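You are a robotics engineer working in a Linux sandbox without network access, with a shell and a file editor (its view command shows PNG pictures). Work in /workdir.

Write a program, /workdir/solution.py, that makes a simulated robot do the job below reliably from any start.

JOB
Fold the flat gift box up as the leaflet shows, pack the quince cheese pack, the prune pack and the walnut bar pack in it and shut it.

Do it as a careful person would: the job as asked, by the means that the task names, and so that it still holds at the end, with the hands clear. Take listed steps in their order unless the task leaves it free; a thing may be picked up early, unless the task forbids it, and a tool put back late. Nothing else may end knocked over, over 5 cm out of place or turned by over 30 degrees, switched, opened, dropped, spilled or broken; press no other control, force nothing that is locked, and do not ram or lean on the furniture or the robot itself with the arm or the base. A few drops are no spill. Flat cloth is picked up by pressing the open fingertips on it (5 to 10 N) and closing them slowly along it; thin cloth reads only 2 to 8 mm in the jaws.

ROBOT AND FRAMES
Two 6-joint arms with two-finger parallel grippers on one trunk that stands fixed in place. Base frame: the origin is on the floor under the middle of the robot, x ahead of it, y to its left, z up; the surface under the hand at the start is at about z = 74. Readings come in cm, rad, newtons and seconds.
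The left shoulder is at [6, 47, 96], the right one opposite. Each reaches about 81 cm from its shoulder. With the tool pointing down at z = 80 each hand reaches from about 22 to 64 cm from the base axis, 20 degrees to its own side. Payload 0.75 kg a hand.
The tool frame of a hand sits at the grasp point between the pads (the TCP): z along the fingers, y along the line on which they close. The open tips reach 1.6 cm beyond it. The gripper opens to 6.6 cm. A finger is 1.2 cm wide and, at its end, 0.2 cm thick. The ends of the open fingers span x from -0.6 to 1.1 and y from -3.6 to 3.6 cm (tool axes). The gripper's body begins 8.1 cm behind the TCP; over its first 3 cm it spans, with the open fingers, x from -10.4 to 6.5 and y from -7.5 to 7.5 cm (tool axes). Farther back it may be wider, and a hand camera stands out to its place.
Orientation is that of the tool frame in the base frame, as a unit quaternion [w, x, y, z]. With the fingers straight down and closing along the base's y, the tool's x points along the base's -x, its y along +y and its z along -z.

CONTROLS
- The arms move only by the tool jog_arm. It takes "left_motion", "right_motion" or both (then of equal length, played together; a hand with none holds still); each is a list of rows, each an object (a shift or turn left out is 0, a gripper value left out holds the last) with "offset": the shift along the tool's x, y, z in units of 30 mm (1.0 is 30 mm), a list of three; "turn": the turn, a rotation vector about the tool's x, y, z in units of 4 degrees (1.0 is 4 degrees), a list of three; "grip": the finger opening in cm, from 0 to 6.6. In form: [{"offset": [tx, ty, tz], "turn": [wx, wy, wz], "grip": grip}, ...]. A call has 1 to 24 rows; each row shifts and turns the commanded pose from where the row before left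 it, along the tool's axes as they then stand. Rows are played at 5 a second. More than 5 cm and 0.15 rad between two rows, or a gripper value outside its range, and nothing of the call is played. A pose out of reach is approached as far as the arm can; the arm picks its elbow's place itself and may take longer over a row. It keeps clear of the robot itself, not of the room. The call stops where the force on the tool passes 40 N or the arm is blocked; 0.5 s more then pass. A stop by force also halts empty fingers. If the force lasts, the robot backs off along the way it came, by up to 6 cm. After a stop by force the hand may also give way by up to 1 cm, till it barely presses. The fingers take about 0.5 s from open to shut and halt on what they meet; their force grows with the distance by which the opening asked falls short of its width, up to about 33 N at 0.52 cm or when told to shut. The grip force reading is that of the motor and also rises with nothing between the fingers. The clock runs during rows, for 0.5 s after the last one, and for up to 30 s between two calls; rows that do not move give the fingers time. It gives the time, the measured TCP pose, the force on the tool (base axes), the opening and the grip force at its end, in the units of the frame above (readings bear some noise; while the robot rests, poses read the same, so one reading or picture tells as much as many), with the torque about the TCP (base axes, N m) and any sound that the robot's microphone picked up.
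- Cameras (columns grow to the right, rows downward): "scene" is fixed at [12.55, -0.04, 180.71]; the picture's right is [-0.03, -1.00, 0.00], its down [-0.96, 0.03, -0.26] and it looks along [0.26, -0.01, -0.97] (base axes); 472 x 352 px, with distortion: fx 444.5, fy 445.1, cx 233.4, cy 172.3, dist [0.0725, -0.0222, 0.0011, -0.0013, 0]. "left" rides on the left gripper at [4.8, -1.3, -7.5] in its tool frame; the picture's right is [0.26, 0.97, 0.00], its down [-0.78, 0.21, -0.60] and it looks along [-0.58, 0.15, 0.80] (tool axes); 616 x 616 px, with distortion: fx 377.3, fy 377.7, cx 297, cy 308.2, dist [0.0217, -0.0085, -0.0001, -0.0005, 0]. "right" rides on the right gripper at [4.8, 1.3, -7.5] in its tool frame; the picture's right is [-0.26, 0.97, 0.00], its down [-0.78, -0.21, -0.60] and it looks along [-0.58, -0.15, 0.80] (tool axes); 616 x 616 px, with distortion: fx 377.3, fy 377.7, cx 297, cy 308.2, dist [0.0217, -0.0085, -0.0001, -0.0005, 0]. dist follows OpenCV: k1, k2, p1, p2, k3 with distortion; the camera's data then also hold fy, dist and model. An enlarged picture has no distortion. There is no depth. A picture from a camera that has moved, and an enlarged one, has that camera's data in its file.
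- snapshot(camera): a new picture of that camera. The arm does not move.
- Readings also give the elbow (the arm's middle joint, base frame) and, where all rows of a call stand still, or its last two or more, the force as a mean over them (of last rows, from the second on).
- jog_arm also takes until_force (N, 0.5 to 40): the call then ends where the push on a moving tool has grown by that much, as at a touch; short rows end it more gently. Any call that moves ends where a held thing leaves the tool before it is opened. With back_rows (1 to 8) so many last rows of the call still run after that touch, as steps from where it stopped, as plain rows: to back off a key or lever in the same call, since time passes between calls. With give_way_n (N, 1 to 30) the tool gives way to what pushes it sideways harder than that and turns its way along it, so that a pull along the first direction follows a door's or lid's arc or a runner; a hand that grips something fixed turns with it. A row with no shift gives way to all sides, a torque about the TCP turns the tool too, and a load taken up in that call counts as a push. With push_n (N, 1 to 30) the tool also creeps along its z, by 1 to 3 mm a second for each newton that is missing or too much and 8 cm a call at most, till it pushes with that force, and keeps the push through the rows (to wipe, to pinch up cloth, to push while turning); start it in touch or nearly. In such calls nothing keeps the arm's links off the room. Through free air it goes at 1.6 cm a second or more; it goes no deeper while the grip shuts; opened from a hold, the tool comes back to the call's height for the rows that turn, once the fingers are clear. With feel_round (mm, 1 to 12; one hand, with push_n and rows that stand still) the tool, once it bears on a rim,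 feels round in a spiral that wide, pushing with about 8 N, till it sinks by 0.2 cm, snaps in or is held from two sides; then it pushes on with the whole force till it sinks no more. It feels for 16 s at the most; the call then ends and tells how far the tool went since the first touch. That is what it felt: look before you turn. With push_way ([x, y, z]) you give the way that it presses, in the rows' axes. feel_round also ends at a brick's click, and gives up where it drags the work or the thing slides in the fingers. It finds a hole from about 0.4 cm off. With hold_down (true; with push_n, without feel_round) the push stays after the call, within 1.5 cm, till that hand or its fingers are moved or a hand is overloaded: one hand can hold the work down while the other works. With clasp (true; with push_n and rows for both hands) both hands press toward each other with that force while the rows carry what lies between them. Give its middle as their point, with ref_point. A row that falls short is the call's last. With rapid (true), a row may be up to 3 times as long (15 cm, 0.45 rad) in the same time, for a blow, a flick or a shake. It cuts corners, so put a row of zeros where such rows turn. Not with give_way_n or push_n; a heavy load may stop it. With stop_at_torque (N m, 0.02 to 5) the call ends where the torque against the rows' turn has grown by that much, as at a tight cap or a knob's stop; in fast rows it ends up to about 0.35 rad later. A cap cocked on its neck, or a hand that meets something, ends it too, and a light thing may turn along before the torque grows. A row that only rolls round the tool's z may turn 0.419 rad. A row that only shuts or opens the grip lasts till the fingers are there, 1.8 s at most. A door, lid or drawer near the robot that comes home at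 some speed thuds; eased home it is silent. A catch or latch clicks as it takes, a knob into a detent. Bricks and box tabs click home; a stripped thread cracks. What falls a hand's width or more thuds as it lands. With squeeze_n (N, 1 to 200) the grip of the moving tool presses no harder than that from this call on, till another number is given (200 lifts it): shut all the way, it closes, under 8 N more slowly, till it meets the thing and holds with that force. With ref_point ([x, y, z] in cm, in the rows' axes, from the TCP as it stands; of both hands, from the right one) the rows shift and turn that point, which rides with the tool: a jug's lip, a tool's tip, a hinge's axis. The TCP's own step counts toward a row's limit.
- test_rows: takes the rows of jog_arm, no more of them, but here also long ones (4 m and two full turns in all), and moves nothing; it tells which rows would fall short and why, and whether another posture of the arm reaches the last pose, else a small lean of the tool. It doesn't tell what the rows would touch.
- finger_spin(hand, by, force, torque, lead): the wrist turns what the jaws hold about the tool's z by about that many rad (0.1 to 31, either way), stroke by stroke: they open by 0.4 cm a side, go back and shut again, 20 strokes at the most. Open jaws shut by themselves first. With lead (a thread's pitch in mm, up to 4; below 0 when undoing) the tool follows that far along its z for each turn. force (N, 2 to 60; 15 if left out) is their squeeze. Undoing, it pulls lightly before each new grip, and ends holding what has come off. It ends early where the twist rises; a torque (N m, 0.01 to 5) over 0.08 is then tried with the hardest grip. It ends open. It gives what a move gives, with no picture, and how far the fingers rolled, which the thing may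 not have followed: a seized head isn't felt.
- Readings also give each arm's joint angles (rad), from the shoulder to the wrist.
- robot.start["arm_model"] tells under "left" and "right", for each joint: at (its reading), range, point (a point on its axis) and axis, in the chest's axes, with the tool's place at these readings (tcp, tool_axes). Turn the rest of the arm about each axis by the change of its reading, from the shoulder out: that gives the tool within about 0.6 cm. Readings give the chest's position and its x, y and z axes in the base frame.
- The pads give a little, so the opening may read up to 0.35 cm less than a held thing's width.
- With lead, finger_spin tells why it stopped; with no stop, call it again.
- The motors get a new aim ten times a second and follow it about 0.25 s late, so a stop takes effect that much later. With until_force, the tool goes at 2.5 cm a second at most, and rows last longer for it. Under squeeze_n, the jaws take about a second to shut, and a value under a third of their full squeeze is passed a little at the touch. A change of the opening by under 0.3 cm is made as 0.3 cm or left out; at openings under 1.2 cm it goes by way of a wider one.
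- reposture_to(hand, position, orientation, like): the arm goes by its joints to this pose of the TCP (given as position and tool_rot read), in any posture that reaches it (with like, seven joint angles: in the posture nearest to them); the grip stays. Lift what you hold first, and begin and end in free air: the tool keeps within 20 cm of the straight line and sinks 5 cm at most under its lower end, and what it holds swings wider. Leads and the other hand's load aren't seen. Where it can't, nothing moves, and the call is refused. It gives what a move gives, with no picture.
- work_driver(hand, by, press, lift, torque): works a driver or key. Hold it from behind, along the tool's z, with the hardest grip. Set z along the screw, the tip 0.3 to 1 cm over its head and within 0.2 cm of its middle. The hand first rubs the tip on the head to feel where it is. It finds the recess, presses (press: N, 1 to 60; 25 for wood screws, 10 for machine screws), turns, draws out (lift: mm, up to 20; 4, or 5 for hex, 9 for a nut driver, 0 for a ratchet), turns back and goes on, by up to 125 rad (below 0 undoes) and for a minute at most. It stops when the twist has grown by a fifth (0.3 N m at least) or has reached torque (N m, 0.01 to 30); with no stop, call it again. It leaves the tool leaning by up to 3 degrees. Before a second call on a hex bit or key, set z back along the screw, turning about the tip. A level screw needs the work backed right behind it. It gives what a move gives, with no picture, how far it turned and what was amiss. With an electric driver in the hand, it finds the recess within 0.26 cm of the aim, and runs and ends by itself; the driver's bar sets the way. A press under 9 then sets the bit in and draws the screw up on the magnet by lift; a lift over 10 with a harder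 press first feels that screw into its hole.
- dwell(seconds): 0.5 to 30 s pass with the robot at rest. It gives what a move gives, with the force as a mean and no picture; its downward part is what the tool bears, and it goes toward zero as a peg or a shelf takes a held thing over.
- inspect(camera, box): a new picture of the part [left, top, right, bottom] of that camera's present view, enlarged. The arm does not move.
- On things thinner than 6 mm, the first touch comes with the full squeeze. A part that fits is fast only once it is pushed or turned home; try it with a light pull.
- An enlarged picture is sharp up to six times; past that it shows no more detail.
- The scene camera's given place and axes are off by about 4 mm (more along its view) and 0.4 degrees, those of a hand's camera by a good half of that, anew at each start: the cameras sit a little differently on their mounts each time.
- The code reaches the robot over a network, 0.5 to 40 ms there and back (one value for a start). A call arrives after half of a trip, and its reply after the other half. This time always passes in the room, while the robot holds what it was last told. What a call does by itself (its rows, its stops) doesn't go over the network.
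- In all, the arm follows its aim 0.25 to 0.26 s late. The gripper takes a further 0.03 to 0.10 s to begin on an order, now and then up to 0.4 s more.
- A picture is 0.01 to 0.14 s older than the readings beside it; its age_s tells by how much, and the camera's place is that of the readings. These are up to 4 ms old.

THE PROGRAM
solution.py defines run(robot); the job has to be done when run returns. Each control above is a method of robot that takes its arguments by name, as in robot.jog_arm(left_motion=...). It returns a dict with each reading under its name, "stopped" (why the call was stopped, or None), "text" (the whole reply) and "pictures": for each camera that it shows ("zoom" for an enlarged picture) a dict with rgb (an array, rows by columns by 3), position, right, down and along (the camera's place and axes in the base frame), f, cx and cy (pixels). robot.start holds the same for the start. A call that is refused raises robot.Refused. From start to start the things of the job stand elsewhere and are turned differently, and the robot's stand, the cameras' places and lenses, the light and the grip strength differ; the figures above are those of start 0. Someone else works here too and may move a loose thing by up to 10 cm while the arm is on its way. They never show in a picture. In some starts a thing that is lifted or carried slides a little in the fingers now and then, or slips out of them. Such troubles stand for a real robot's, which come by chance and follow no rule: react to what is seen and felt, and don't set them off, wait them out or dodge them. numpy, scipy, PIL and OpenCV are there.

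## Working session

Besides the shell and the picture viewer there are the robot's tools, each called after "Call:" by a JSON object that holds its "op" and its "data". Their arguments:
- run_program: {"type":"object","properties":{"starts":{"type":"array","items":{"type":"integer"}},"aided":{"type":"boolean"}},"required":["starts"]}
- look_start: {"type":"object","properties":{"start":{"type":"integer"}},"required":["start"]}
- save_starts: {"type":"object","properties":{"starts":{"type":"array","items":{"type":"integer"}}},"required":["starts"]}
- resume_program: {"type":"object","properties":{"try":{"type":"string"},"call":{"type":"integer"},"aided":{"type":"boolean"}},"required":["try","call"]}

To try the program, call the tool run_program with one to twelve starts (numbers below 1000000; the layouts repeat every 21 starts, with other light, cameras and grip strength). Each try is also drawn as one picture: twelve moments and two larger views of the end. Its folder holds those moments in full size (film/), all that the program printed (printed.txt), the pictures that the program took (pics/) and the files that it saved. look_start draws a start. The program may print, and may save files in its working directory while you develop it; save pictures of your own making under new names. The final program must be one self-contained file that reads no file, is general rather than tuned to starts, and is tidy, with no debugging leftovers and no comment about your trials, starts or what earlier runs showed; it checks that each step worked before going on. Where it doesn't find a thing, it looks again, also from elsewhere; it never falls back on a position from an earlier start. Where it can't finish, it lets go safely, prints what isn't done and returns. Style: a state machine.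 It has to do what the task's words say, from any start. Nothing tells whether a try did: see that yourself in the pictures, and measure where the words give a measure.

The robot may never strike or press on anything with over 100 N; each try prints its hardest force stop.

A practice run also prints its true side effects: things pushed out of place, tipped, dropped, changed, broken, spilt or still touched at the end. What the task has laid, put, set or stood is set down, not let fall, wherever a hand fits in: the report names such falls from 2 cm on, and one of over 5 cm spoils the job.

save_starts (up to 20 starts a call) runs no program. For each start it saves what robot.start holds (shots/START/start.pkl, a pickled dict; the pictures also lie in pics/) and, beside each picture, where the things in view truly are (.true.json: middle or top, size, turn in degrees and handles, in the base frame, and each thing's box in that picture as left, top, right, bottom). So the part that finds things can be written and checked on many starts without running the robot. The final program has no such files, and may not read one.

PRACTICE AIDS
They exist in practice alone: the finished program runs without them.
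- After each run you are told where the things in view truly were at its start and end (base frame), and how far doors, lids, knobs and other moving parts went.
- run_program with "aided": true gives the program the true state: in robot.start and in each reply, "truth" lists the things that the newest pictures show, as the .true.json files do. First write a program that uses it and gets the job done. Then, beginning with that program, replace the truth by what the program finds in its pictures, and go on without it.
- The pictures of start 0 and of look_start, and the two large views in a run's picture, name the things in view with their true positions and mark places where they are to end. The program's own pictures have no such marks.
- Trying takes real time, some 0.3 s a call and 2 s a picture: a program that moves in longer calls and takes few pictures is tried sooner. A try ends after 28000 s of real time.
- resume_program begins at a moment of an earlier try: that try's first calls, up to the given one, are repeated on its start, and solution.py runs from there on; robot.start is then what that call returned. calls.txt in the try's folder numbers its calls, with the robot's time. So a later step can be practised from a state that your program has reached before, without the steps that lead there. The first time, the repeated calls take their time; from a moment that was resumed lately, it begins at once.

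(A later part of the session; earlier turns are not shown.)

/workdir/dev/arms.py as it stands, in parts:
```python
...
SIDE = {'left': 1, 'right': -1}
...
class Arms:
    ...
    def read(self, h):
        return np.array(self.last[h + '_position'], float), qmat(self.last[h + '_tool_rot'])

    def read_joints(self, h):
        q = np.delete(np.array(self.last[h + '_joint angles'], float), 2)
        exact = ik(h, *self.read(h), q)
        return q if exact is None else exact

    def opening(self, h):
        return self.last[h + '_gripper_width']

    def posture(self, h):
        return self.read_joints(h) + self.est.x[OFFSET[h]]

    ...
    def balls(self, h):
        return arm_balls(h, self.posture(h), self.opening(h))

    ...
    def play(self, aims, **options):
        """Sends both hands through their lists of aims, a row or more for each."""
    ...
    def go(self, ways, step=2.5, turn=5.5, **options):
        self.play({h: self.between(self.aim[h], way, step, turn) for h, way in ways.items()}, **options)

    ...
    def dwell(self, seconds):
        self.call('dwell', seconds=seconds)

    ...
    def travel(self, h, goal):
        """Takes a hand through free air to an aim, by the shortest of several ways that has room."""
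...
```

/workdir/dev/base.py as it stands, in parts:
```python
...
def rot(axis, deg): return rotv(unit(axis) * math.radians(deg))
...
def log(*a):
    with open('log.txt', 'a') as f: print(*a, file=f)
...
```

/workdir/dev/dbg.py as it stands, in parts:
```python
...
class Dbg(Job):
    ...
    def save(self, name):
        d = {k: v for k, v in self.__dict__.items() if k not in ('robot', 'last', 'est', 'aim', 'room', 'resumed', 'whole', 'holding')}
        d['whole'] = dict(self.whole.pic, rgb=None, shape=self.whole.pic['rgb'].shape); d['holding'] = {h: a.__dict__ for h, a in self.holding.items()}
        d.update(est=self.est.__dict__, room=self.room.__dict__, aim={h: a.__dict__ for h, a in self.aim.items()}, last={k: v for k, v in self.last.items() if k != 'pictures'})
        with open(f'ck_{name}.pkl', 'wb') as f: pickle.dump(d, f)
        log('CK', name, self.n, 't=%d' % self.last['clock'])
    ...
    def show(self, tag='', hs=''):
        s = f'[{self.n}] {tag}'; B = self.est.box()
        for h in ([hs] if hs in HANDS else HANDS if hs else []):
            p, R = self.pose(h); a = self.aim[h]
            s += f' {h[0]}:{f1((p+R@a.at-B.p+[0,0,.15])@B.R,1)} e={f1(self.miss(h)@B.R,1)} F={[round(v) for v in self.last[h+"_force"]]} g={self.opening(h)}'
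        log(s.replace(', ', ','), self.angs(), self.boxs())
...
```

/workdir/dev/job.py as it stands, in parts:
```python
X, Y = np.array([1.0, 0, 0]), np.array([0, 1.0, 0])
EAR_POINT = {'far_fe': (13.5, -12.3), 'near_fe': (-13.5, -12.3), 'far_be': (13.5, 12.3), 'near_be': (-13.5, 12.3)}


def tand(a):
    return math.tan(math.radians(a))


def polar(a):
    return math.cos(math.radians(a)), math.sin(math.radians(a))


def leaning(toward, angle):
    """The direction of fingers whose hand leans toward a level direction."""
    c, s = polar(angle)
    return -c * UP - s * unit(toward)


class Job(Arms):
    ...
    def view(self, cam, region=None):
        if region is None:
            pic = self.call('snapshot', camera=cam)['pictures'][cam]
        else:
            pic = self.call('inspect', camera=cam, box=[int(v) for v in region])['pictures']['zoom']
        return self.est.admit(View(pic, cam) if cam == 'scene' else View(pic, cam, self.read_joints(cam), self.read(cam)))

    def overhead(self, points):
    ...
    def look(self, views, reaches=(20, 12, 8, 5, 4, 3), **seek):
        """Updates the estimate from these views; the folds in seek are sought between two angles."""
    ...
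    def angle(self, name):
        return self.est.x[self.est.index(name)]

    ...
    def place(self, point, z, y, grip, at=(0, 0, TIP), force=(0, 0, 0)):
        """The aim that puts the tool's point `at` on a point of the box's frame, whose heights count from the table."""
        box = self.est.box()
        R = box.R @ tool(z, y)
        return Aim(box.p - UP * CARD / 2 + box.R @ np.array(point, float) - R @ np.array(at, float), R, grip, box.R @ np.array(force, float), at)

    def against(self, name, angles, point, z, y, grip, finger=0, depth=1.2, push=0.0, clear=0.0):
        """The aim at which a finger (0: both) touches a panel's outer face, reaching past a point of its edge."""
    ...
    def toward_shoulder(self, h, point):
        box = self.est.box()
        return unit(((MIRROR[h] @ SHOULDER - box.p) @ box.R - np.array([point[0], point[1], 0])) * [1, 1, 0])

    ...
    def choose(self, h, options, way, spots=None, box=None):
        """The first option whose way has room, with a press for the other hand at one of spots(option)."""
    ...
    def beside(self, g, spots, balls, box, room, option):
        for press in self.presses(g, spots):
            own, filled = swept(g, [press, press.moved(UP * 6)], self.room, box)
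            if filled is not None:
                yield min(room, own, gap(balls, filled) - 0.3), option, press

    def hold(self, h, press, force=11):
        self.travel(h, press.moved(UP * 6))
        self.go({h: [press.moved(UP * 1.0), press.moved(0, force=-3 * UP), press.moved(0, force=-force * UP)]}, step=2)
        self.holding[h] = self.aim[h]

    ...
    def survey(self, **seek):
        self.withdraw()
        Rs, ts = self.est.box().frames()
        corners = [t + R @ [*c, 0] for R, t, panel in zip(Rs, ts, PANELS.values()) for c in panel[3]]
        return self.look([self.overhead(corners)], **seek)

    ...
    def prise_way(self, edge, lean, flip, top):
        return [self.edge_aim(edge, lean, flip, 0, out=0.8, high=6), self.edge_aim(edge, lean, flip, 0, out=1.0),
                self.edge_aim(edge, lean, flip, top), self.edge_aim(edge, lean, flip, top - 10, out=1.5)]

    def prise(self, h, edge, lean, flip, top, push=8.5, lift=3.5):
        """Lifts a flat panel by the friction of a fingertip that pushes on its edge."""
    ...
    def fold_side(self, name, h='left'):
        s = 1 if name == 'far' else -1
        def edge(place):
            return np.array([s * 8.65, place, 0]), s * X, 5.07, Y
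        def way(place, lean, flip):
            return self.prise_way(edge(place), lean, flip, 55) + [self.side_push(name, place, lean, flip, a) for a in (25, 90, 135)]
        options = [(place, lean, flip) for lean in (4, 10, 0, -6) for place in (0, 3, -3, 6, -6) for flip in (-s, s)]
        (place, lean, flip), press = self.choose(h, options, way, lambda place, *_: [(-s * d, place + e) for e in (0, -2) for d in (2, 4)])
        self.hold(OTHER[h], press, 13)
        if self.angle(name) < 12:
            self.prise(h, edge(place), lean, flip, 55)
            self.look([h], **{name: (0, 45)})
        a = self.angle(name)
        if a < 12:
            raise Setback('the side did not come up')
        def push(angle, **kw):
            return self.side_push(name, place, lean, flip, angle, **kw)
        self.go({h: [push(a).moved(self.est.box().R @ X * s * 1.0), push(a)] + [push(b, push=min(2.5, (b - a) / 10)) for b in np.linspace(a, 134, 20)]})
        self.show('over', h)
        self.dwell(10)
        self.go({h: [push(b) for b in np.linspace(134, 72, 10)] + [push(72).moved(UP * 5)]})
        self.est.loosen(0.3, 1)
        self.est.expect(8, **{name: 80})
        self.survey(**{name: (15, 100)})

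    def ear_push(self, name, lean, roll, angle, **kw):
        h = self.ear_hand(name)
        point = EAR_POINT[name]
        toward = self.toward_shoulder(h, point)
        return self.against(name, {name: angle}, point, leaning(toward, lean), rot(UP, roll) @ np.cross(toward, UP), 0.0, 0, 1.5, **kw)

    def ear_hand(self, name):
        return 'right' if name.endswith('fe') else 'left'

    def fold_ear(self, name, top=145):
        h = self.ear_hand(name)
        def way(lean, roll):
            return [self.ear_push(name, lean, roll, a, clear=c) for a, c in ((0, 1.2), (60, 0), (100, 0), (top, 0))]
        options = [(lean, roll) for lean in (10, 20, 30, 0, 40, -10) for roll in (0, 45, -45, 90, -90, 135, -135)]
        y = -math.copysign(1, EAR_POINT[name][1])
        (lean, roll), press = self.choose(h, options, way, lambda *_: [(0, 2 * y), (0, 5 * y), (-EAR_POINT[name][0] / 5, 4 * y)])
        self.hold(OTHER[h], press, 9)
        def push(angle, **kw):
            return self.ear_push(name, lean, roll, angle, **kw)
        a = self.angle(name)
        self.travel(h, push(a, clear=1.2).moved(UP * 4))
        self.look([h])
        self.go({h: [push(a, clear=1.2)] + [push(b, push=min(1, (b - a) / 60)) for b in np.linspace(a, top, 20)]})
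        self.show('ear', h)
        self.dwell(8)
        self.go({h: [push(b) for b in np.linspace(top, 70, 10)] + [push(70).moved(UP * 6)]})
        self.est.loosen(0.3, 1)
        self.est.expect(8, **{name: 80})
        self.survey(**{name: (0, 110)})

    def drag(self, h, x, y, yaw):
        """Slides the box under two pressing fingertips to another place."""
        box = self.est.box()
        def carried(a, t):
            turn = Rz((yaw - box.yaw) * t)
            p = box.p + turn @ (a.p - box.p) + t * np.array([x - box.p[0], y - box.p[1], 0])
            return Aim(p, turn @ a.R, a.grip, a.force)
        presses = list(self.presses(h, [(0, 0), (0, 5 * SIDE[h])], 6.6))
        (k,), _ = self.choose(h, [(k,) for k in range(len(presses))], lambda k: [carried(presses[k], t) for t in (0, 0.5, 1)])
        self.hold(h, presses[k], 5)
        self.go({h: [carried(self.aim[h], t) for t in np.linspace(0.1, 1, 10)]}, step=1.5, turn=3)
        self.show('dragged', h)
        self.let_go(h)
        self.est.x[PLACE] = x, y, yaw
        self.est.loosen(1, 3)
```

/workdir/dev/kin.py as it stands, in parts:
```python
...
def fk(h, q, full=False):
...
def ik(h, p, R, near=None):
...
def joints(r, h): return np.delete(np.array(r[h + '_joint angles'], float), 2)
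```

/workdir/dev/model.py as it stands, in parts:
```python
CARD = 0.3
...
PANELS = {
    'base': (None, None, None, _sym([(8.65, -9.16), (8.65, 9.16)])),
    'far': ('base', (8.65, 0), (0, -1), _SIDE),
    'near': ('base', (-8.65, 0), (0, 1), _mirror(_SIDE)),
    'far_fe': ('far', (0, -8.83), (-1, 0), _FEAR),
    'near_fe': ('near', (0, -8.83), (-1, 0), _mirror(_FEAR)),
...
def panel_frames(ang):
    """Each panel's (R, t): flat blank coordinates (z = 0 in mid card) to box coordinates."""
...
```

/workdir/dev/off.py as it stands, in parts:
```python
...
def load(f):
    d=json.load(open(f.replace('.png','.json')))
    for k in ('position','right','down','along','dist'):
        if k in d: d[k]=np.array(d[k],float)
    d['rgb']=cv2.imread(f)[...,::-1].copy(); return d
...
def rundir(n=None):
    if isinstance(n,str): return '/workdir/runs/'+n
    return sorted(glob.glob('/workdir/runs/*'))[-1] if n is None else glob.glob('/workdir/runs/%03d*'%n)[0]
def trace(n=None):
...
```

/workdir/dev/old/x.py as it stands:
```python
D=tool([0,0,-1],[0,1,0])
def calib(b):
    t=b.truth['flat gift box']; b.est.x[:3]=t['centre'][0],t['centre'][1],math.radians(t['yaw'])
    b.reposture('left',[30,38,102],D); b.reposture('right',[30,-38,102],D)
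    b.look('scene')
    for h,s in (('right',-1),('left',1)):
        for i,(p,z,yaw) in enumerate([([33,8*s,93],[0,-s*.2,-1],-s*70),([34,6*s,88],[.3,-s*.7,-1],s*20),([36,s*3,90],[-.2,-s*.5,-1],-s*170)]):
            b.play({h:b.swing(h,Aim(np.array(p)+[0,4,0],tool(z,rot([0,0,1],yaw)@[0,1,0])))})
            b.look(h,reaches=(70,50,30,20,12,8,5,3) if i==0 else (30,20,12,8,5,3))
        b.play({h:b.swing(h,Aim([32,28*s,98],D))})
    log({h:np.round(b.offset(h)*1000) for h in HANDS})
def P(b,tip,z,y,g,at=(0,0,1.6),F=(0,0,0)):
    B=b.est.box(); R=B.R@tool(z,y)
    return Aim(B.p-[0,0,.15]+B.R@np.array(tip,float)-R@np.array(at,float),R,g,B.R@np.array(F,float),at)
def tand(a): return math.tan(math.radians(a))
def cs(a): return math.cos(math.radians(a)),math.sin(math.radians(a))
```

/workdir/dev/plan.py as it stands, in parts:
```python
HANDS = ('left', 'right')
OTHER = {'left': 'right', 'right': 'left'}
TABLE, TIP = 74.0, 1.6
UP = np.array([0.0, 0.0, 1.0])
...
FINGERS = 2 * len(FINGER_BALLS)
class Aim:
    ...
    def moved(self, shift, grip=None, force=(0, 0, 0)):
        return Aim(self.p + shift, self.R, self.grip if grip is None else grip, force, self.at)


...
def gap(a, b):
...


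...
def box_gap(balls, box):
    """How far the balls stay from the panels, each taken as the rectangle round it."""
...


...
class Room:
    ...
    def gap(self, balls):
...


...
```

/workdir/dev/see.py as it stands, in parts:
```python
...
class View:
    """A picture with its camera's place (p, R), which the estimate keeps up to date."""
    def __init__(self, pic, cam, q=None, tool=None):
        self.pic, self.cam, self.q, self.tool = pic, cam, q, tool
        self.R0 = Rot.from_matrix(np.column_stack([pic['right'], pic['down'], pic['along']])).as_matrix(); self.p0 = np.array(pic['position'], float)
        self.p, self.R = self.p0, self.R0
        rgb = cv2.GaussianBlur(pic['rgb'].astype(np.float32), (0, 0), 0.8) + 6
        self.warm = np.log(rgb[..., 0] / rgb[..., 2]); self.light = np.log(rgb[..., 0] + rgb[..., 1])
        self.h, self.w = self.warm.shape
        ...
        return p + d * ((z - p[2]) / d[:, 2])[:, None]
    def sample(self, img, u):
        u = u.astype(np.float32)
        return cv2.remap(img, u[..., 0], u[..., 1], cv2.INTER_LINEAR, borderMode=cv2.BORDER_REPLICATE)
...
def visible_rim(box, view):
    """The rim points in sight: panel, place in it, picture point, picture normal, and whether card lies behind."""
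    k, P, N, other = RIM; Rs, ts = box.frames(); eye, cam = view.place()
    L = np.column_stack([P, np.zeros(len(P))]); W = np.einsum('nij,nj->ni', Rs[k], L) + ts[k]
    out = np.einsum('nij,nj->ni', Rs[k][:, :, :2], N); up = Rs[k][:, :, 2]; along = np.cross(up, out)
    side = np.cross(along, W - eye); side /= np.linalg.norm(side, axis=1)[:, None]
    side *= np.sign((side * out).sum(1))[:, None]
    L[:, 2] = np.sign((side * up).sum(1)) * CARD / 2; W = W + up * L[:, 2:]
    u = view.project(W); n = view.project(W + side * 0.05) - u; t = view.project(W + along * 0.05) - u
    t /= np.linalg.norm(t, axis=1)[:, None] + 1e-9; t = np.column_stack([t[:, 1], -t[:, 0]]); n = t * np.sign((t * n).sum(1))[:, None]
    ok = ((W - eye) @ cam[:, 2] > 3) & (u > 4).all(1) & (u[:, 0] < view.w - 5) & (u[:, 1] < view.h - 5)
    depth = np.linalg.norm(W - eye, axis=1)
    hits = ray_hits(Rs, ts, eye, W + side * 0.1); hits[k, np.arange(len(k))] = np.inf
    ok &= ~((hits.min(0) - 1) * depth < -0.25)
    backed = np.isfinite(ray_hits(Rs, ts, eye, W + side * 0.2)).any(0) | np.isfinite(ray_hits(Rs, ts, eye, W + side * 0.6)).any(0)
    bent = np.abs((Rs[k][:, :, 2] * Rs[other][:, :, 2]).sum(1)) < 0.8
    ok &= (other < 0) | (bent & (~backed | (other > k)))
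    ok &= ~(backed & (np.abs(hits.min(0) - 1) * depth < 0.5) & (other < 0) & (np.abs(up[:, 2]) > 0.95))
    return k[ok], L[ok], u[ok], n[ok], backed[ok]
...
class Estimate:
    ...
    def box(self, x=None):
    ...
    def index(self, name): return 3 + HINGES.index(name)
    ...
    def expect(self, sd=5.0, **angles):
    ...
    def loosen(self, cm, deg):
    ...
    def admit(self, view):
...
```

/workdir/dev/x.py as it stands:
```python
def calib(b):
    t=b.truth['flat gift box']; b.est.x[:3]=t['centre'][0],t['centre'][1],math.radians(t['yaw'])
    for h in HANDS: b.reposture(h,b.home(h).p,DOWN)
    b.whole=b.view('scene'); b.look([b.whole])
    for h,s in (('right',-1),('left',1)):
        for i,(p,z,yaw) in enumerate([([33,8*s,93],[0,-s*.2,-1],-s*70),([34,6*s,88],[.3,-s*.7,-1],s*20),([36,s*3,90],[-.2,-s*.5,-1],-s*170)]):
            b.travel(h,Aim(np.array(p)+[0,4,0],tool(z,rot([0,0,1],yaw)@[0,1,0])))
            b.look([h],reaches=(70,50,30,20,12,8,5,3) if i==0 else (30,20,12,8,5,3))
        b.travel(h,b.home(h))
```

```bash
cd /workdir/dev; cat > e1.py <<'EOF'
CHEAT=True
def run(robot):
    b = Dbg(robot); name='far_fe'; h='right'
    push=lambda a,**kw: b.ear_push(name,20,135,a,**kw)
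    b.look(['scene'])
    b.go({h:[push(0,clear=1.2)]}); b.show('dn',h); b.view('left')
    for a in (0,15,30,45,60,90):
        b.go({h:[push(a,push=a/90)]}); b.show('a%d'%a,h)
        if a in (15,45): b.view('left')
EOF
python3 - <<'EOF'
exec(open('/workdir/dev/off.py').read())
T={t[0]:t for t in trace(20)}
d=pickle.load(open(rundir(20)+'/ck_near_be.pkl','rb'))
t=T[100]; d['n']=100; d['sent']=t[1]; d['last']=t[2]; d['est']['x']=t[5]
for h in HANDS:
    p,R,F=t[3][h]; d['aim'][h].update(p=p,R=R,force=F); d['q'][h]=ik(h,p,R,joints(t[2],h))
pickle.dump(d,open(rundir(20)+'/ck_tmp.pkl','wb'))
EOF
./mk x.py e1.py 20 tmp
```

```text
resume 020_start5 call 100
```

Call:
{"op": "resume_program", "data": {"try": "020_start5", "call": 100, "aided": true}}

```text
start 5: the program ran to its end; ended at 255 s after 11 calls; force stops 0; side effects: sweet box is still touched; sweet box left back ear is still touched; picture: runs/021_start5/film.png
truly, at the start (base frame, cm): flat gift box middle [33.8, 5.1, 74.1], turned -8.0 degrees; quince cheese pack middle [29.9, -26.1, 75.1], turned -164.0 degrees; flat gift box inside top [33.8, 5.3, 74.3], turned -8.0 degrees; prune pack middle [32.3, -41.4, 75.1], turned -73.0 degrees; walnut bar pack middle [42.2, -21.0, 75.0], turned 80.0 degrees; flat gift box front wall middle [32.1, -6.5, 74.1], turned to -0.0 degrees (shut 90.0, open 0.0); flat gift box wall top middle [31.7, -9.3, 74.1], turned to -0.0 degrees (shut 90.0, open 0.0); flat gift box left front ear middle [21.0, -4.9, 74.1], turned to -0.0 degrees (shut 90.0, open 0.0); flat gift box left side middle [22.6, 6.7, 74.1], turned to 0.0 degrees (shut 90.0, open 0.0); flat gift box inner wall middle [31.3, -12.1, 74.1], turned to 0.0 degrees (shut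 90.0, open 0.0); flat gift box right front ear middle [43.2, -8.1, 74.1], turned to -0.0 degrees (shut 90.0, open 0.0); flat gift box right side middle [44.9, 3.6, 74.1], turned to 0.0 degrees (shut 90.0, open 0.0); flat gift box back wall middle [35.4, 16.8, 74.1], turned to -0.0 degrees (shut 90.0, open 0.0); flat gift box left back ear middle [24.3, 18.3, 74.1], turned to 0.0 degrees (shut 90.0, open 0.0); flat gift box right back ear middle [46.5, 15.1, 74.1], turned to 0.0 degrees (shut 90.0, open 0.0); flat gift box lid middle [37.0, 27.9, 74.1], turned to 0.0 degrees (shut 90.0, open 0.0)
truly, at the end (base frame, cm): flat gift box middle [38.9, 10.2, 74.1], turned 2.0 degrees; quince cheese pack middle [29.9, -26.1, 75.1], turned -164.0 degrees; flat gift box inside top [38.9, 10.3, 74.3], turned 2.0 degrees; walnut bar pack middle [42.2, -21.0, 75.0], turned 80.0 degrees; flat gift box right front ear middle [48.5, -1.2, 76.7], turned to 1.7 degrees (shut 90.0, open 0.0); flat gift box back wall middle [38.5, 21.9, 74.1], turned to 0.1 degrees (shut 90.0, open 0.0); flat gift box left back ear middle [32.2, 18.9, 77.2], turned to 85.9 degrees (shut 90.0, open 0.0); flat gift box right back ear middle [45.0, 19.8, 77.2], turned to 78.5 degrees (shut 90.0, open 0.0); flat gift box front wall middle [39.4, -1.6, 74.2], turned to 0.0 degrees (shut 90.0, open 0.0); flat gift box left side middle [29.8, 9.8, 76.7], turned to 77.6 degrees (shut 90.0, open 0.0); flat gift box right side middle [48.1, 10.5, 76.7], turned to 78.6 degrees (shut 90.0, open 0.0); flat gift box wall top middle [39.5, -4.4, 74.2], turned to 0.0 degrees (shut 90.0, open 0.0); flat gift box inner wall middle [39.7, -7.3, 74.2], turned to -0.0 degrees (shut 90.0, open 0.0); flat gift box left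 front ear middle [30.2, -2.0, 76.6], turned to 0.1 degrees (shut 90.0, open 0.0); flat gift box lid middle [38.0, 33.1, 74.2], turned to -0.1 degrees (shut 90.0, open 0.0); box leaflet middle [65.2, 1.7, 87.3], turned -102.0 degrees
truly, parts that move: flat gift box front wall turns from 90 (shut) to 0 (open) degrees: -0 at the start, -0 to 0.1 on the way, 0 at the end; flat gift box wall top turns from 90 (shut) to 0 (open) degrees: -0 at the start, -0 to -0 on the way, 0 at the end; flat gift box left front ear turns from 90 (shut) to 0 (open) degrees: -0 at the start, -0 to 0.1 on the way, 0.1 at the end; flat gift box left side turns from 90 (shut) to 0 (open) degrees: 0 at the start, 0 to 77.7 on the way, 77.6 at the end; flat gift box inner wall turns from 90 (shut) to 0 (open) degrees: 0 at the start, 0 to 0 on the way, -0 at the end; flat gift box right front ear turns from 90 (shut) to 0 (open) degrees: -0 at the start, -0 to 12.2 on the way, 1.7 at the end; flat gift box right side turns from 90 (shut) to 0 (open) degrees: 0 at the start, 0 to 88.2 on the way, 78.6 at the end; flat gift box back wall turns from 90 (shut) to 0 (open) degrees: -0 at the start, -0.2 to 0.2 on the way, 0.1 at the end
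```

```bash
cd /workdir/dev; ./l; ./v
```

```text
[101] look s 0.61 248 d=[0.0,-0.7,-0.2] WRONG {near: 74/78} near=78 box=38.9,10.2,2
[102] dn r:[13.5,-12.1,2.0] e=[0.0,-0.1,-0.2] F=[-9,-9,3] g=0.0  
[104] a0 r:[12.4,-12.1,2.4] e=[0.0,-0.1,-0.3] F=[15,13,-4] g=0.0  
[105] a15 r:[11.6,-12.3,2.8] e=[0.1,-0.0,-0.2] F=[15,12,-5] g=0.0 far_fe=3 far=70 
[107] a30 r:[10.7,-12.4,3.2] e=[0.0,-0.0,-0.1] F=[15,11,-4] g=0.0 far_fe=6 far=77 
[108] a45 r:[9.9,-12.4,3.6] e=[0.2,-0.1,-0.1] F=[14,11,-5] g=0.0 far_fe=9 far=83 
[110] a60 r:[9.1,-11.8,3.9] e=[0.4,-0.2,-0.1] F=[15,11,-4] g=0.0 far_fe=12 far=88 
[111] a90 r:[7.1,-9.0,4.8] e=[-0.4,0.5,0.2] F=[-10,-11,2] g=0.0 far_fe=2 far=79 
/workdir/runs/021_start5 [101, 103, 106, 109]
```

View /tmp/a.png

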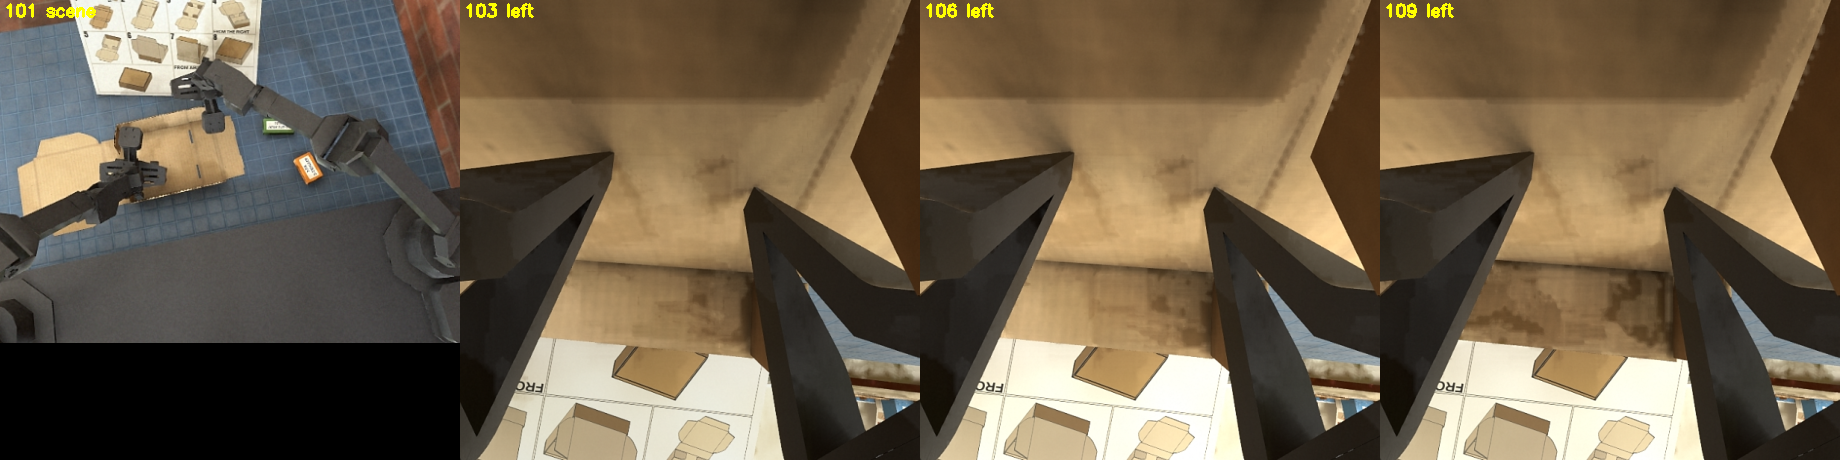

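```bash
cd /workdir/dev; python3 - <<'EOF'
s=open('see.py').read()
s=s.replace('''        self.pic, self.cam, self.q, self.tool = pic, cam, q, tool
''','''        self.pic, self.cam, self.q, self.tool = pic, cam, q, tool
        self.screens = np.zeros((0, 4))
''')
s=s.replace('''    def sample(self, img, u):''','''    def screened(self, W):
        d, c = W - self.p, self.screens[:, :3] - self.p
        far = np.linalg.norm(d, axis=1)[:, None]
        along = d / far @ c.T; t = np.clip(along, 0, far)
        return ((c * c).sum(1) - 2 * t * along + t * t < self.screens[:, 3] ** 2).any(1)
    def sample(self, img, u):''')
s=s.replace('''    depth = np.linalg.norm(W - eye, axis=1)
''','''    depth = np.linalg.norm(W - eye, axis=1); ok &= ~view.screened(W)
''')
open('see.py','w').write(s)
s=open('job.py').read()
s=s.replace('''        return self.est.admit(View(pic, cam) if cam == 'scene' else View(pic, cam, self.read_joints(cam), self.read(cam)))
''','''        view = View(pic, cam) if cam == 'scene' else View(pic, cam, self.read_joints(cam), self.read(cam))
        view.screens = np.vstack([self.balls(h)[:FINGERS] if h == cam else self.silhouette(h) for h in HANDS]) + [0, 0, 0, 0.2]
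        return self.est.admit(view)

    def silhouette(self, h):
        pts = fk(h, self.posture(h), True)[3]
        return np.vstack([self.balls(h)] + [[*(pts[1] + t * (pts[2] - pts[1])), 4.5] for t in np.linspace(0, 1, 7)])
''')
s=s.replace('''                yield min(room, own, gap(balls, filled) - 0.3), option, press
''','''                shanks = np.delete(filled[:FINGERS], [0, FINGERS // 2], 0)
                yield min(room, own, gap(balls, filled) - 0.3, box_gap(shanks, box) + 0.3), option, press
''')
a=s.index('    def ear_push'); b=s.index('    def ear_hand')
s=s[:a]+'''    def ear_push(self, name, lean, roll, angle, **kw):
        """The shut fingers against an ear; the side that bears it gives way inward at first, then outward."""
        side, point = PANELS[name][0], EAR_POINT[name]
        rest = self.angle(side)
        angles = {name: angle, side: np.interp(angle, [0, 25, 80, 145], [rest, 90, 90, 74])}
        Rp, tp = panel_frames(dict(self.est.box().ang, **angles))[name]
        depth = ((Rp @ [*point, 0] + tp)[2] - 2.4) / polar(lean)[0]
        toward = self.toward_shoulder(self.ear_hand(name), point)
        return self.against(name, angles, point, leaning(toward, lean), rot(UP, roll) @ np.cross(toward, UP), 0.0, 0, depth, **kw)

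'''+s[b:]
s=s.replace('''        self.travel(h, push(a, clear=1.2).moved(UP * 4))
        self.look([h])
''','''        self.travel(h, push(a, clear=1.2).moved(UP * 5))
''')
s=s.replace('''        self.est.expect(8, **{name: 80})
        self.survey(**{name: (0, 110)})''','''        self.est.expect(6, **{PANELS[name][0]: 74})
        self.survey(**{name: (0, 110)})''')
s=s.replace('''        self.travel(h, press.moved(UP * 6))
        self.go({h: [press.moved(UP * 1.0)''','''        self.travel(h, press.moved(UP * 6))
        self.look([h])
        self.go({h: [press.moved(UP * 1.0)''')
s=s.replace('''    def drag(self''','''    def roll_aim(self, lean, flip, y, z, grip, force=(0, 0, 0)):
        """The inner fingertip at (y, z) in the middle of the front, the other finger outside of it."""
        return self.place([0, y, z], -UP + Y * tand(lean[0]) - X * tand(lean[1]), flip * Y, grip, (0, flip * grip / 2, TIP), force)

    def fold_front(self, h='right'):
        edge = np.array([0, -9.16, 0]), -Y, 10.56, X
        def way(lean, flip):
            return self.prise_way(edge, lean, flip, 45)
        options = [(lean, flip) for lean in (4, 10, 0, -6) for flip in (-1, 1)]
        (lean, flip), press = self.choose(h, options, way, lambda *_: [(0, 5), (0, 3), (0, 7)])
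        self.hold(OTHER[h], press, 13)
        self.prise(h, edge, lean, flip, 45)
        return lean, flip

    def drag(self''')
open('job.py','w').write(s)
EOF
cat > e1.py <<'EOF'
CHEAT=True
def run(robot):
    b = Dbg(robot)
    for n in ('far_be','near_be','far_fe','near_fe'):
        b.fold_ear(n); b.save(n)
    log(b.fold_front()); b.show('off','right'); b.view('right'); b.view('left'); b.save('lifted')
EOF
./mk x.py e1.py 20 near
```

```text
resume 020_start5 call 73
```

Call:
{"op": "resume_program", "data": {"try": "020_start5", "call": 73, "aided": true}}

```text
start 5: the program ran to its end; ended at 333 s after 60 calls; force stops 0; side effects: sweet box is still touched; sweet box left side is still touched; picture: runs/022_start5/film.png
truly, at the start (base frame, cm): flat gift box middle [33.8, 5.1, 74.1], turned -8.0 degrees; quince cheese pack middle [29.9, -26.1, 75.1], turned -164.0 degrees; flat gift box inside top [33.8, 5.3, 74.3], turned -8.0 degrees; prune pack middle [32.3, -41.4, 75.1], turned -73.0 degrees; walnut bar pack middle [42.2, -21.0, 75.0], turned 80.0 degrees; flat gift box front wall middle [32.1, -6.5, 74.1], turned to -0.0 degrees (shut 90.0, open 0.0); flat gift box wall top middle [31.7, -9.3, 74.1], turned to -0.0 degrees (shut 90.0, open 0.0); flat gift box left front ear middle [21.0, -4.9, 74.1], turned to -0.0 degrees (shut 90.0, open 0.0); flat gift box left side middle [22.6, 6.7, 74.1], turned to 0.0 degrees (shut 90.0, open 0.0); flat gift box inner wall middle [31.3, -12.1, 74.1], turned to 0.0 degrees (shut 90.0, open 0.0); flat gift box right front ear middle [43.2, -8.1, 74.1], turned to -0.0 degrees (shut 90.0, open 0.0); flat gift box right side middle [44.9, 3.6, 74.1], turned to 0.0 degrees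 (shut 90.0, open 0.0); flat gift box back wall middle [35.4, 16.8, 74.1], turned to -0.0 degrees (shut 90.0, open 0.0); flat gift box left back ear middle [24.3, 18.3, 74.1], turned to 0.0 degrees (shut 90.0, open 0.0); flat gift box right back ear middle [46.5, 15.1, 74.1], turned to 0.0 degrees (shut 90.0, open 0.0); flat gift box lid middle [37.0, 27.9, 74.1], turned to 0.0 degrees (shut 90.0, open 0.0)
truly, at the end (base frame, cm): flat gift box middle [42.2, 9.8, 74.1], turned 1.0 degrees; quince cheese pack middle [29.9, -26.1, 75.1], turned -164.0 degrees; flat gift box inside top [42.2, 9.9, 74.3], turned 1.0 degrees; prune pack middle [32.3, -41.4, 75.1], turned -73.0 degrees; walnut bar pack middle [42.2, -21.0, 75.0], turned 80.0 degrees; flat gift box left side middle [33.0, 9.7, 76.7], turned to 77.6 degrees (shut 90.0, open 0.0); flat gift box inner wall middle [42.4, -7.4, 75.4], turned to 26.2 degrees (shut 90.0, open 0.0); flat gift box back wall middle [42.1, 21.5, 74.2], turned to 0.4 degrees (shut 90.0, open 0.0); flat gift box left back ear middle [32.8, 21.3, 76.6], turned to -0.6 degrees (shut 90.0, open 0.0); flat gift box wall top middle [42.4, -4.9, 74.2], turned to 0.5 degrees (shut 90.0, open 0.0); flat gift box front wall middle [42.3, -2.0, 74.2], turned to 0.6 degrees (shut 90.0, open 0.0); flat gift box left front ear middle [33.8, -2.0, 76.8], turned to 12.8 degrees (shut 90.0, open 0.0); flat gift box right front ear middle [51.4, -1.9, 76.7], turned to 1.4 degrees (shut 90.0, open 0.0); flat gift box right side middle [51.4, 9.9, 76.7], turned to 78.3 degrees (shut 90.0, open 0.0); flat gift box right back ear middle [51.2, 21.5, 76.7], turned to 1.4 degrees (shut 90.0, open 0.0); flat gift box lid middle [41.9, 32.7, 74.2], turned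 to -0.4 degrees (shut 90.0, open 0.0)
truly, parts that move: flat gift box front wall turns from 90 (shut) to 0 (open) degrees: -0 at the start, -7.2 to 1.5 on the way, 0.6 at the end; flat gift box wall top turns from 90 (shut) to 0 (open) degrees: -0 at the start, -0 to 4.8 on the way, 0.5 at the end; flat gift box left front ear turns from 90 (shut) to 0 (open) degrees: -0 at the start, -0 to 28.4 on the way, 12.8 at the end; flat gift box left side turns from 90 (shut) to 0 (open) degrees: 0 at the start, 0 to 105.9 on the way, 77.6 at the end; flat gift box inner wall turns from 90 (shut) to 0 (open) degrees: 0 at the start, 0 to 26.2 on the way, 26.2 at the end; flat gift box right front ear turns from 90 (shut) to 0 (open) degrees: -0 at the start, -1.1 to 1.4 on the way, 1.4 at the end; flat gift box right side turns from 90 (shut) to 0 (open) degrees: 0 at the start, 0 to 116.7 on the way, 78.3 at the end; flat gift box back wall turns from 90 (shut) to 0 (open) degrees: -0 at the start, -3.6 to 1.7 on the way, 0.4 at the end
```

```bash
cd /workdir/dev; ./l
```

```text
   choose left 0.9 (10, 0) [0.0, -5.0, 0.4, 0.2, 0.3, -0.9]
[75] look r 0.58 38 d=[-0.4,-0.7,-0.2]   
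[78] ear l:[8.7,9.0,3.2] e=[1.6,2.2,0.3] F=[-8,16,7] g=0.0 back=-4 front=2 lid=3 far_be=11 far_fe=-1 far=115 box=39.1,9.9,2 tilt 1
[84] look s 0.73 305 d=[-0.3,-0.6,0.1]  back=0 front?=1 lid=0 far_be=1 far=78 box=39.0,10.1,3
CK far_be 84 t=201
   choose left 1.0 (10, 45) [0.0, -5.0, 0.4, 0.2, 0.3, -0.9]
[86] look r 0.39 26 d=[-0.3,-0.6,0.1]   
[89] ear l:[-6.8,6.7,2.7] e=[-0.5,-0.0,-0.2] F=[-7,7,2] g=0.0 near_be=-1 near=95 box=40.5,9.1,-4
[95] look s 0.11 42 d=[-1.8,0.1,7.3] WRONG {near: 74/78, near_be: 93/1} near_be=1 near=78 box=40.5,9.3,-4
CK near_be 95 t=234
   choose right 0.9 (20, 135) [0.0, 5.0, 0.4, 0.4, -0.1, -0.9]
[97] look l 0.01 0 d=[-1.8,0.1,7.3]   
[101] ear r:[8.3,-7.5,3.4] e=[1.3,-0.8,0.4] F=[-9,-15,3] g=0.0 front=0 inner=1 far_fe=1 far=116 box=40.5,9.2,-4
[108] look s 0.11 46 d=[-1.5,0.1,7.5] WRONG {far: 75/78, far_fe: 12/1} far=78 
CK far_fe 108 t=280
   choose right 1.6 (10, 0) [2.7, 4.0, 0.4, 0.1, -0.4, -0.9]
[110] look l 0.04 4 d=[-1.5,0.1,7.5]   
[113] ear r:[-6.3,-7.9,2.3] e=[0.4,-1.6,-0.6] F=[-12,-30,9] g=0.0 back=2 front=-7 near_be=-1 near_fe=28 near=106 top=5 box=42.2,10.5,0 tilt 2
[119] look s 0.11 42 d=[-3.2,-0.7,2.3] WRONG {near: 74/78, near_fe: 96/13} back=0 front?=0 near_fe=13 near=78 top?=1 box=42.2,10.1,1
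CK near_fe 119 t=313
   choose right 1.1 (4, -1) [-0.0, 5.0, 0.4, 0.4, -0.1, -0.9]
[121] look l 0.01 1 d=[-3.2,-0.7,2.2]   
[124] look r 0.17 9 d=[-3.2,-0.8,2.1]   
[126] look r 0.17 8 d=[-3.2,-0.8,2.0]   
[127] down r:[-0.1,-20.3,-0.1] e=[-0.1,0.2,-0.2] F=[-3,-4,7] g=6.59  
[129] in r:[-0.1,-20.0,-0.1] e=[-0.1,-0.2,-0.2] F=[-12,-26,10] g=6.62  box=42.2,10.1,2
[130] up r:[-1.6,-14.0,7.3] e=[-1.6,2.7,-0.2] F=[-9,-13,1] g=6.59 front=1 inner=26 top=0 box=42.2,9.8,1
(4, -1)
[131] off r:[0.2,-19.0,6.8] e=[0.2,-0.0,-0.2] F=[11,11,-3] g=6.59  
CK lifted 133 t=333
```

```bash
cd /workdir/dev; python3 - <<'EOF'
s=open('job.py').read()
a=s.index('    def ear_push'); b=s.index('    def roll_aim')
s=s[:a]+'''    def pinch(self, name, angles, point, inward, flip, grip):
        """The aim whose fingertips lie on both faces of a panel at this point of the blank, pointing along `inward`."""
        Rp, tp = panel_frames(dict(self.est.box().ang, **angles))[name]
        return self.place(Rp @ [*point, 0] + tp + UP * CARD / 2, Rp @ [*inward, 0], flip * Rp[:, 2], grip)

    @staticmethod
    def backed(a, distance):
        return a.moved(-a.R[:, 2] * distance)

    def shut(self, h, a):
        self.play({h: [a.moved(0, 0.0)] * 3})
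        if not 0.03 < self.opening(h) < 0.6:
            log('  NOT HELD', self.opening(h))

    def fold_ear(self, name, top=142):
        side, h = PANELS[name][0], 'right' if name.endswith('fe') else 'left'
        s, e = (1 if side == 'far' else -1), SIDE[h]
        def aim(flip, angle, grip=0.0, lean=85):
            return self.pinch(name, {name: angle, side: lean}, (s * 11.6, e * 12.4), (-s, 0), flip, grip)
        a, rest = self.angle(name), self.angle(side)
        def way(flip):
            return [aim(flip, a, 3.0, rest)] + [aim(flip, b) for b in np.linspace(a, top, 6)]
        (flip,), press = self.choose(h, [(1,), (-1,)], way, lambda _: [(0, -e * 3), (0, -e * 5), (-s * 2.5, -e * 4)])
        self.hold(OTHER[h], press, 9)
        self.travel(h, self.backed(aim(flip, a, 3.0, rest), 4))
        self.look([h])
        self.go({h: [aim(flip, a, 3.0, self.angle(side))]}, step=1.5)
        self.shut(h, self.aim[h])
        self.show('shut', h)
        self.go({h: [aim(flip, b) for b in np.linspace(a, top, 22)]}, turn=7)
        self.show('ear', h)
        self.dwell(8)
        self.go({h: [aim(flip, b) for b in np.linspace(top, 84, 9)]}, turn=7)
        self.go({h: [aim(flip, 84, 2.0), aim(flip, 84, 2.0), self.backed(aim(flip, 84, 2.0), 4)]})
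        self.est.loosen(0.3, 1)
        self.est.expect(4, **{side: 78})
        self.survey(**{name: (0, 110)})

'''+s[b:]
s=s.replace("EAR_POINT = {'far_fe': (13.5, -12.3), 'near_fe': (-13.5, -12.3), 'far_be': (13.5, 12.3), 'near_be': (-13.5, 12.3)}\n","")
open('job.py','w').write(s)
EOF
cat > e1.py <<'EOF'
CHEAT=True
def run(robot):
    b = Dbg(robot)
    for n in ('far_be','near_be','far_fe','near_fe'):
        b.fold_ear(n); b.save(n)
EOF
./mk x.py e1.py 20 near
```

```text
resume 020_start5 call 73
```

Call:
{"op": "resume_program", "data": {"try": "020_start5", "call": 73, "aided": true}}

```text
start 5: the program ran to its end; ended at 250 s after 30 calls; force stops 0; side effects: none; picture: runs/023_start5/film.png
truly, at the start (base frame, cm): flat gift box middle [33.8, 5.1, 74.1], turned -8.0 degrees; quince cheese pack middle [29.9, -26.1, 75.1], turned -164.0 degrees; flat gift box inside top [33.8, 5.3, 74.3], turned -8.0 degrees; prune pack middle [32.3, -41.4, 75.1], turned -73.0 degrees; walnut bar pack middle [42.2, -21.0, 75.0], turned 80.0 degrees; flat gift box front wall middle [32.1, -6.5, 74.1], turned to -0.0 degrees (shut 90.0, open 0.0); flat gift box wall top middle [31.7, -9.3, 74.1], turned to -0.0 degrees (shut 90.0, open 0.0); flat gift box left front ear middle [21.0, -4.9, 74.1], turned to -0.0 degrees (shut 90.0, open 0.0); flat gift box left side middle [22.6, 6.7, 74.1], turned to 0.0 degrees (shut 90.0, open 0.0); flat gift box inner wall middle [31.3, -12.1, 74.1], turned to 0.0 degrees (shut 90.0, open 0.0); flat gift box right front ear middle [43.2, -8.1, 74.1], turned to -0.0 degrees (shut 90.0, open 0.0); flat gift box right side middle [44.9, 3.6, 74.1], turned to 0.0 degrees (shut 90.0, open 0.0); flat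 gift box back wall middle [35.4, 16.8, 74.1], turned to -0.0 degrees (shut 90.0, open 0.0); flat gift box left back ear middle [24.3, 18.3, 74.1], turned to 0.0 degrees (shut 90.0, open 0.0); flat gift box right back ear middle [46.5, 15.1, 74.1], turned to 0.0 degrees (shut 90.0, open 0.0); flat gift box lid middle [37.0, 27.9, 74.1], turned to 0.0 degrees (shut 90.0, open 0.0)
truly, at the end (base frame, cm): flat gift box middle [39.2, 10.3, 74.1], turned 3.0 degrees; quince cheese pack middle [29.9, -26.1, 75.1], turned -164.0 degrees; flat gift box inside top [39.2, 10.5, 74.3], turned 3.0 degrees; prune pack middle [32.3, -41.4, 75.1], turned -73.0 degrees; walnut bar pack middle [42.2, -21.0, 75.0], turned 80.0 degrees; flat gift box left lid wing middle [27.9, 33.0, 74.2], turned to 0.0 degrees (shut 90.0, open 0.0); flat gift box lid middle [38.1, 33.2, 74.1], turned to -0.0 degrees (shut 90.0, open 0.0); flat gift box lid flap middle [37.6, 43.9, 74.2], turned to 0.0 degrees (shut 90.0, open 0.0); flat gift box left back ear middle [32.3, 19.1, 77.2], turned to 83.2 degrees (shut 90.0, open 0.0); flat gift box right lid wing middle [48.2, 34.0, 74.2], turned to 0.0 degrees (shut 90.0, open 0.0); flat gift box back wall middle [38.6, 22.0, 74.1], turned to 0.0 degrees (shut 90.0, open 0.0); flat gift box right back ear middle [45.1, 19.7, 77.2], turned to 83.9 degrees (shut 90.0, open 0.0); flat gift box left side middle [30.0, 9.9, 76.7], turned to 77.8 degrees (shut 90.0, open 0.0); flat gift box right side middle [48.4, 10.7, 76.7], turned to 77.8 degrees (shut 90.0, open 0.0); flat gift box inner wall middle [40.0, -7.2, 74.2], turned to -0.0 degrees (shut 90.0, open 0.0); flat gift box left front ear middle [30.6, -1.9, 76.6], turned to 0.1 degrees (shut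 90.0, open 0.0)
truly, parts that move: flat gift box front wall turns from 90 (shut) to 0 (open) degrees: -0 at the start, -0 to 0.3 on the way, 0.2 at the end; flat gift box wall top turns from 90 (shut) to 0 (open) degrees: -0 at the start, -0 to -0 on the way, 0 at the end; flat gift box left front ear turns from 90 (shut) to 0 (open) degrees: -0 at the start, -0 to 0.1 on the way, 0.1 at the end; flat gift box left side turns from 90 (shut) to 0 (open) degrees: 0 at the start, 0 to 85.2 on the way, 77.8 at the end; flat gift box inner wall turns from 90 (shut) to 0 (open) degrees: 0 at the start, 0 to 0 on the way, -0 at the end; flat gift box right front ear turns from 90 (shut) to 0 (open) degrees: -0 at the start, -0 to -0 on the way, 0 at the end; flat gift box right side turns from 90 (shut) to 0 (open) degrees: 0 at the start, 0 to 84.8 on the way, 77.8 at the end; flat gift box back wall turns from 90 (shut) to 0 (open) degrees: -0 at the start, -0.2 to 0.2 on the way, 0 at the end
```

```bash
cd /workdir/dev; ./l
```

```text
   choose left 1.5 (-1,) [0.0, -5.0, 0.4, 0.2, 0.3, -0.9]
[75] look r 0.56 37 d=[-0.4,-0.7,-0.2]   
[78] look l 0.04 1 d=[-0.4,-0.7,-0.2]   
[80] shut l:[9.2,12.5,2.7] e=[-0.1,0.1,-0.3] F=[-2,2,1] g=0.18 far=78 box=39.0,10.0,3
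[81] ear l:[6.7,6.6,3.0] e=[0.0,0.6,-0.3] F=[-11,11,1] g=0.18 far_be=142 far=85 box=38.9,10.1,3
[88] look s 0.73 311 d=[-0.4,-0.7,-0.5]  far_be=84 far=78 box=39.1,10.1,3
CK far_be 88 t=207
   choose left 1.0 (-1,) [-0.0, -5.0, 0.6, 0.1, 0.7, -0.7]
[90] look r 0.36 35 d=[-0.4,-0.7,-0.5]   
[93] look l 0.11 6 d=[-0.4,-0.8,-0.5]   box=39.1,10.2,3
[95] shut l:[-9.0,12.6,2.8] e=[0.2,0.2,-0.2] F=[-2,2,5] g=0.18  
[96] ear l:[-6.5,6.3,3.0] e=[0.2,0.3,-0.2] F=[-5,9,2] g=0.18 near_be=142 near=85 
[103] look s 0.83 331 d=[-0.4,-0.7,-0.5] WRONG {near_be: 90/83} near_be=83 near=78 box=39.2,10.3,3
CK near_be 103 t=249
   choose right -99.0 None 
Traceback (most recent call last):
  File "solution.py", line 982, in run
    try: _run(robot)
         ~~~~^^^^^^^
  File "solution.py", line 975, in run
    b.fold_ear(n); b.save(n)
    ~~~~~~~~~~^^^
  File "solution.py", line 851, in fold_ear
    (flip,), press = self.choose(h, [(1,), (-1,)], way, lambda _: [(0, -e * 3), (0, -e * 5), (-s * 2.5, -e * 4)])
                     ~~~~~~~~~~~^^^^^^^^^^^^^^^^^^^^^^^^^^^^^^^^^^^^^^^^^^^^^^^^^^^^^^^^^^^^^^^^^^^^^^^^^^^^^^^^^
  File "solution.py", line 723, in choose
    raise Setback('no room for the hands')
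<run_path>.Setback: no room for the hands
```

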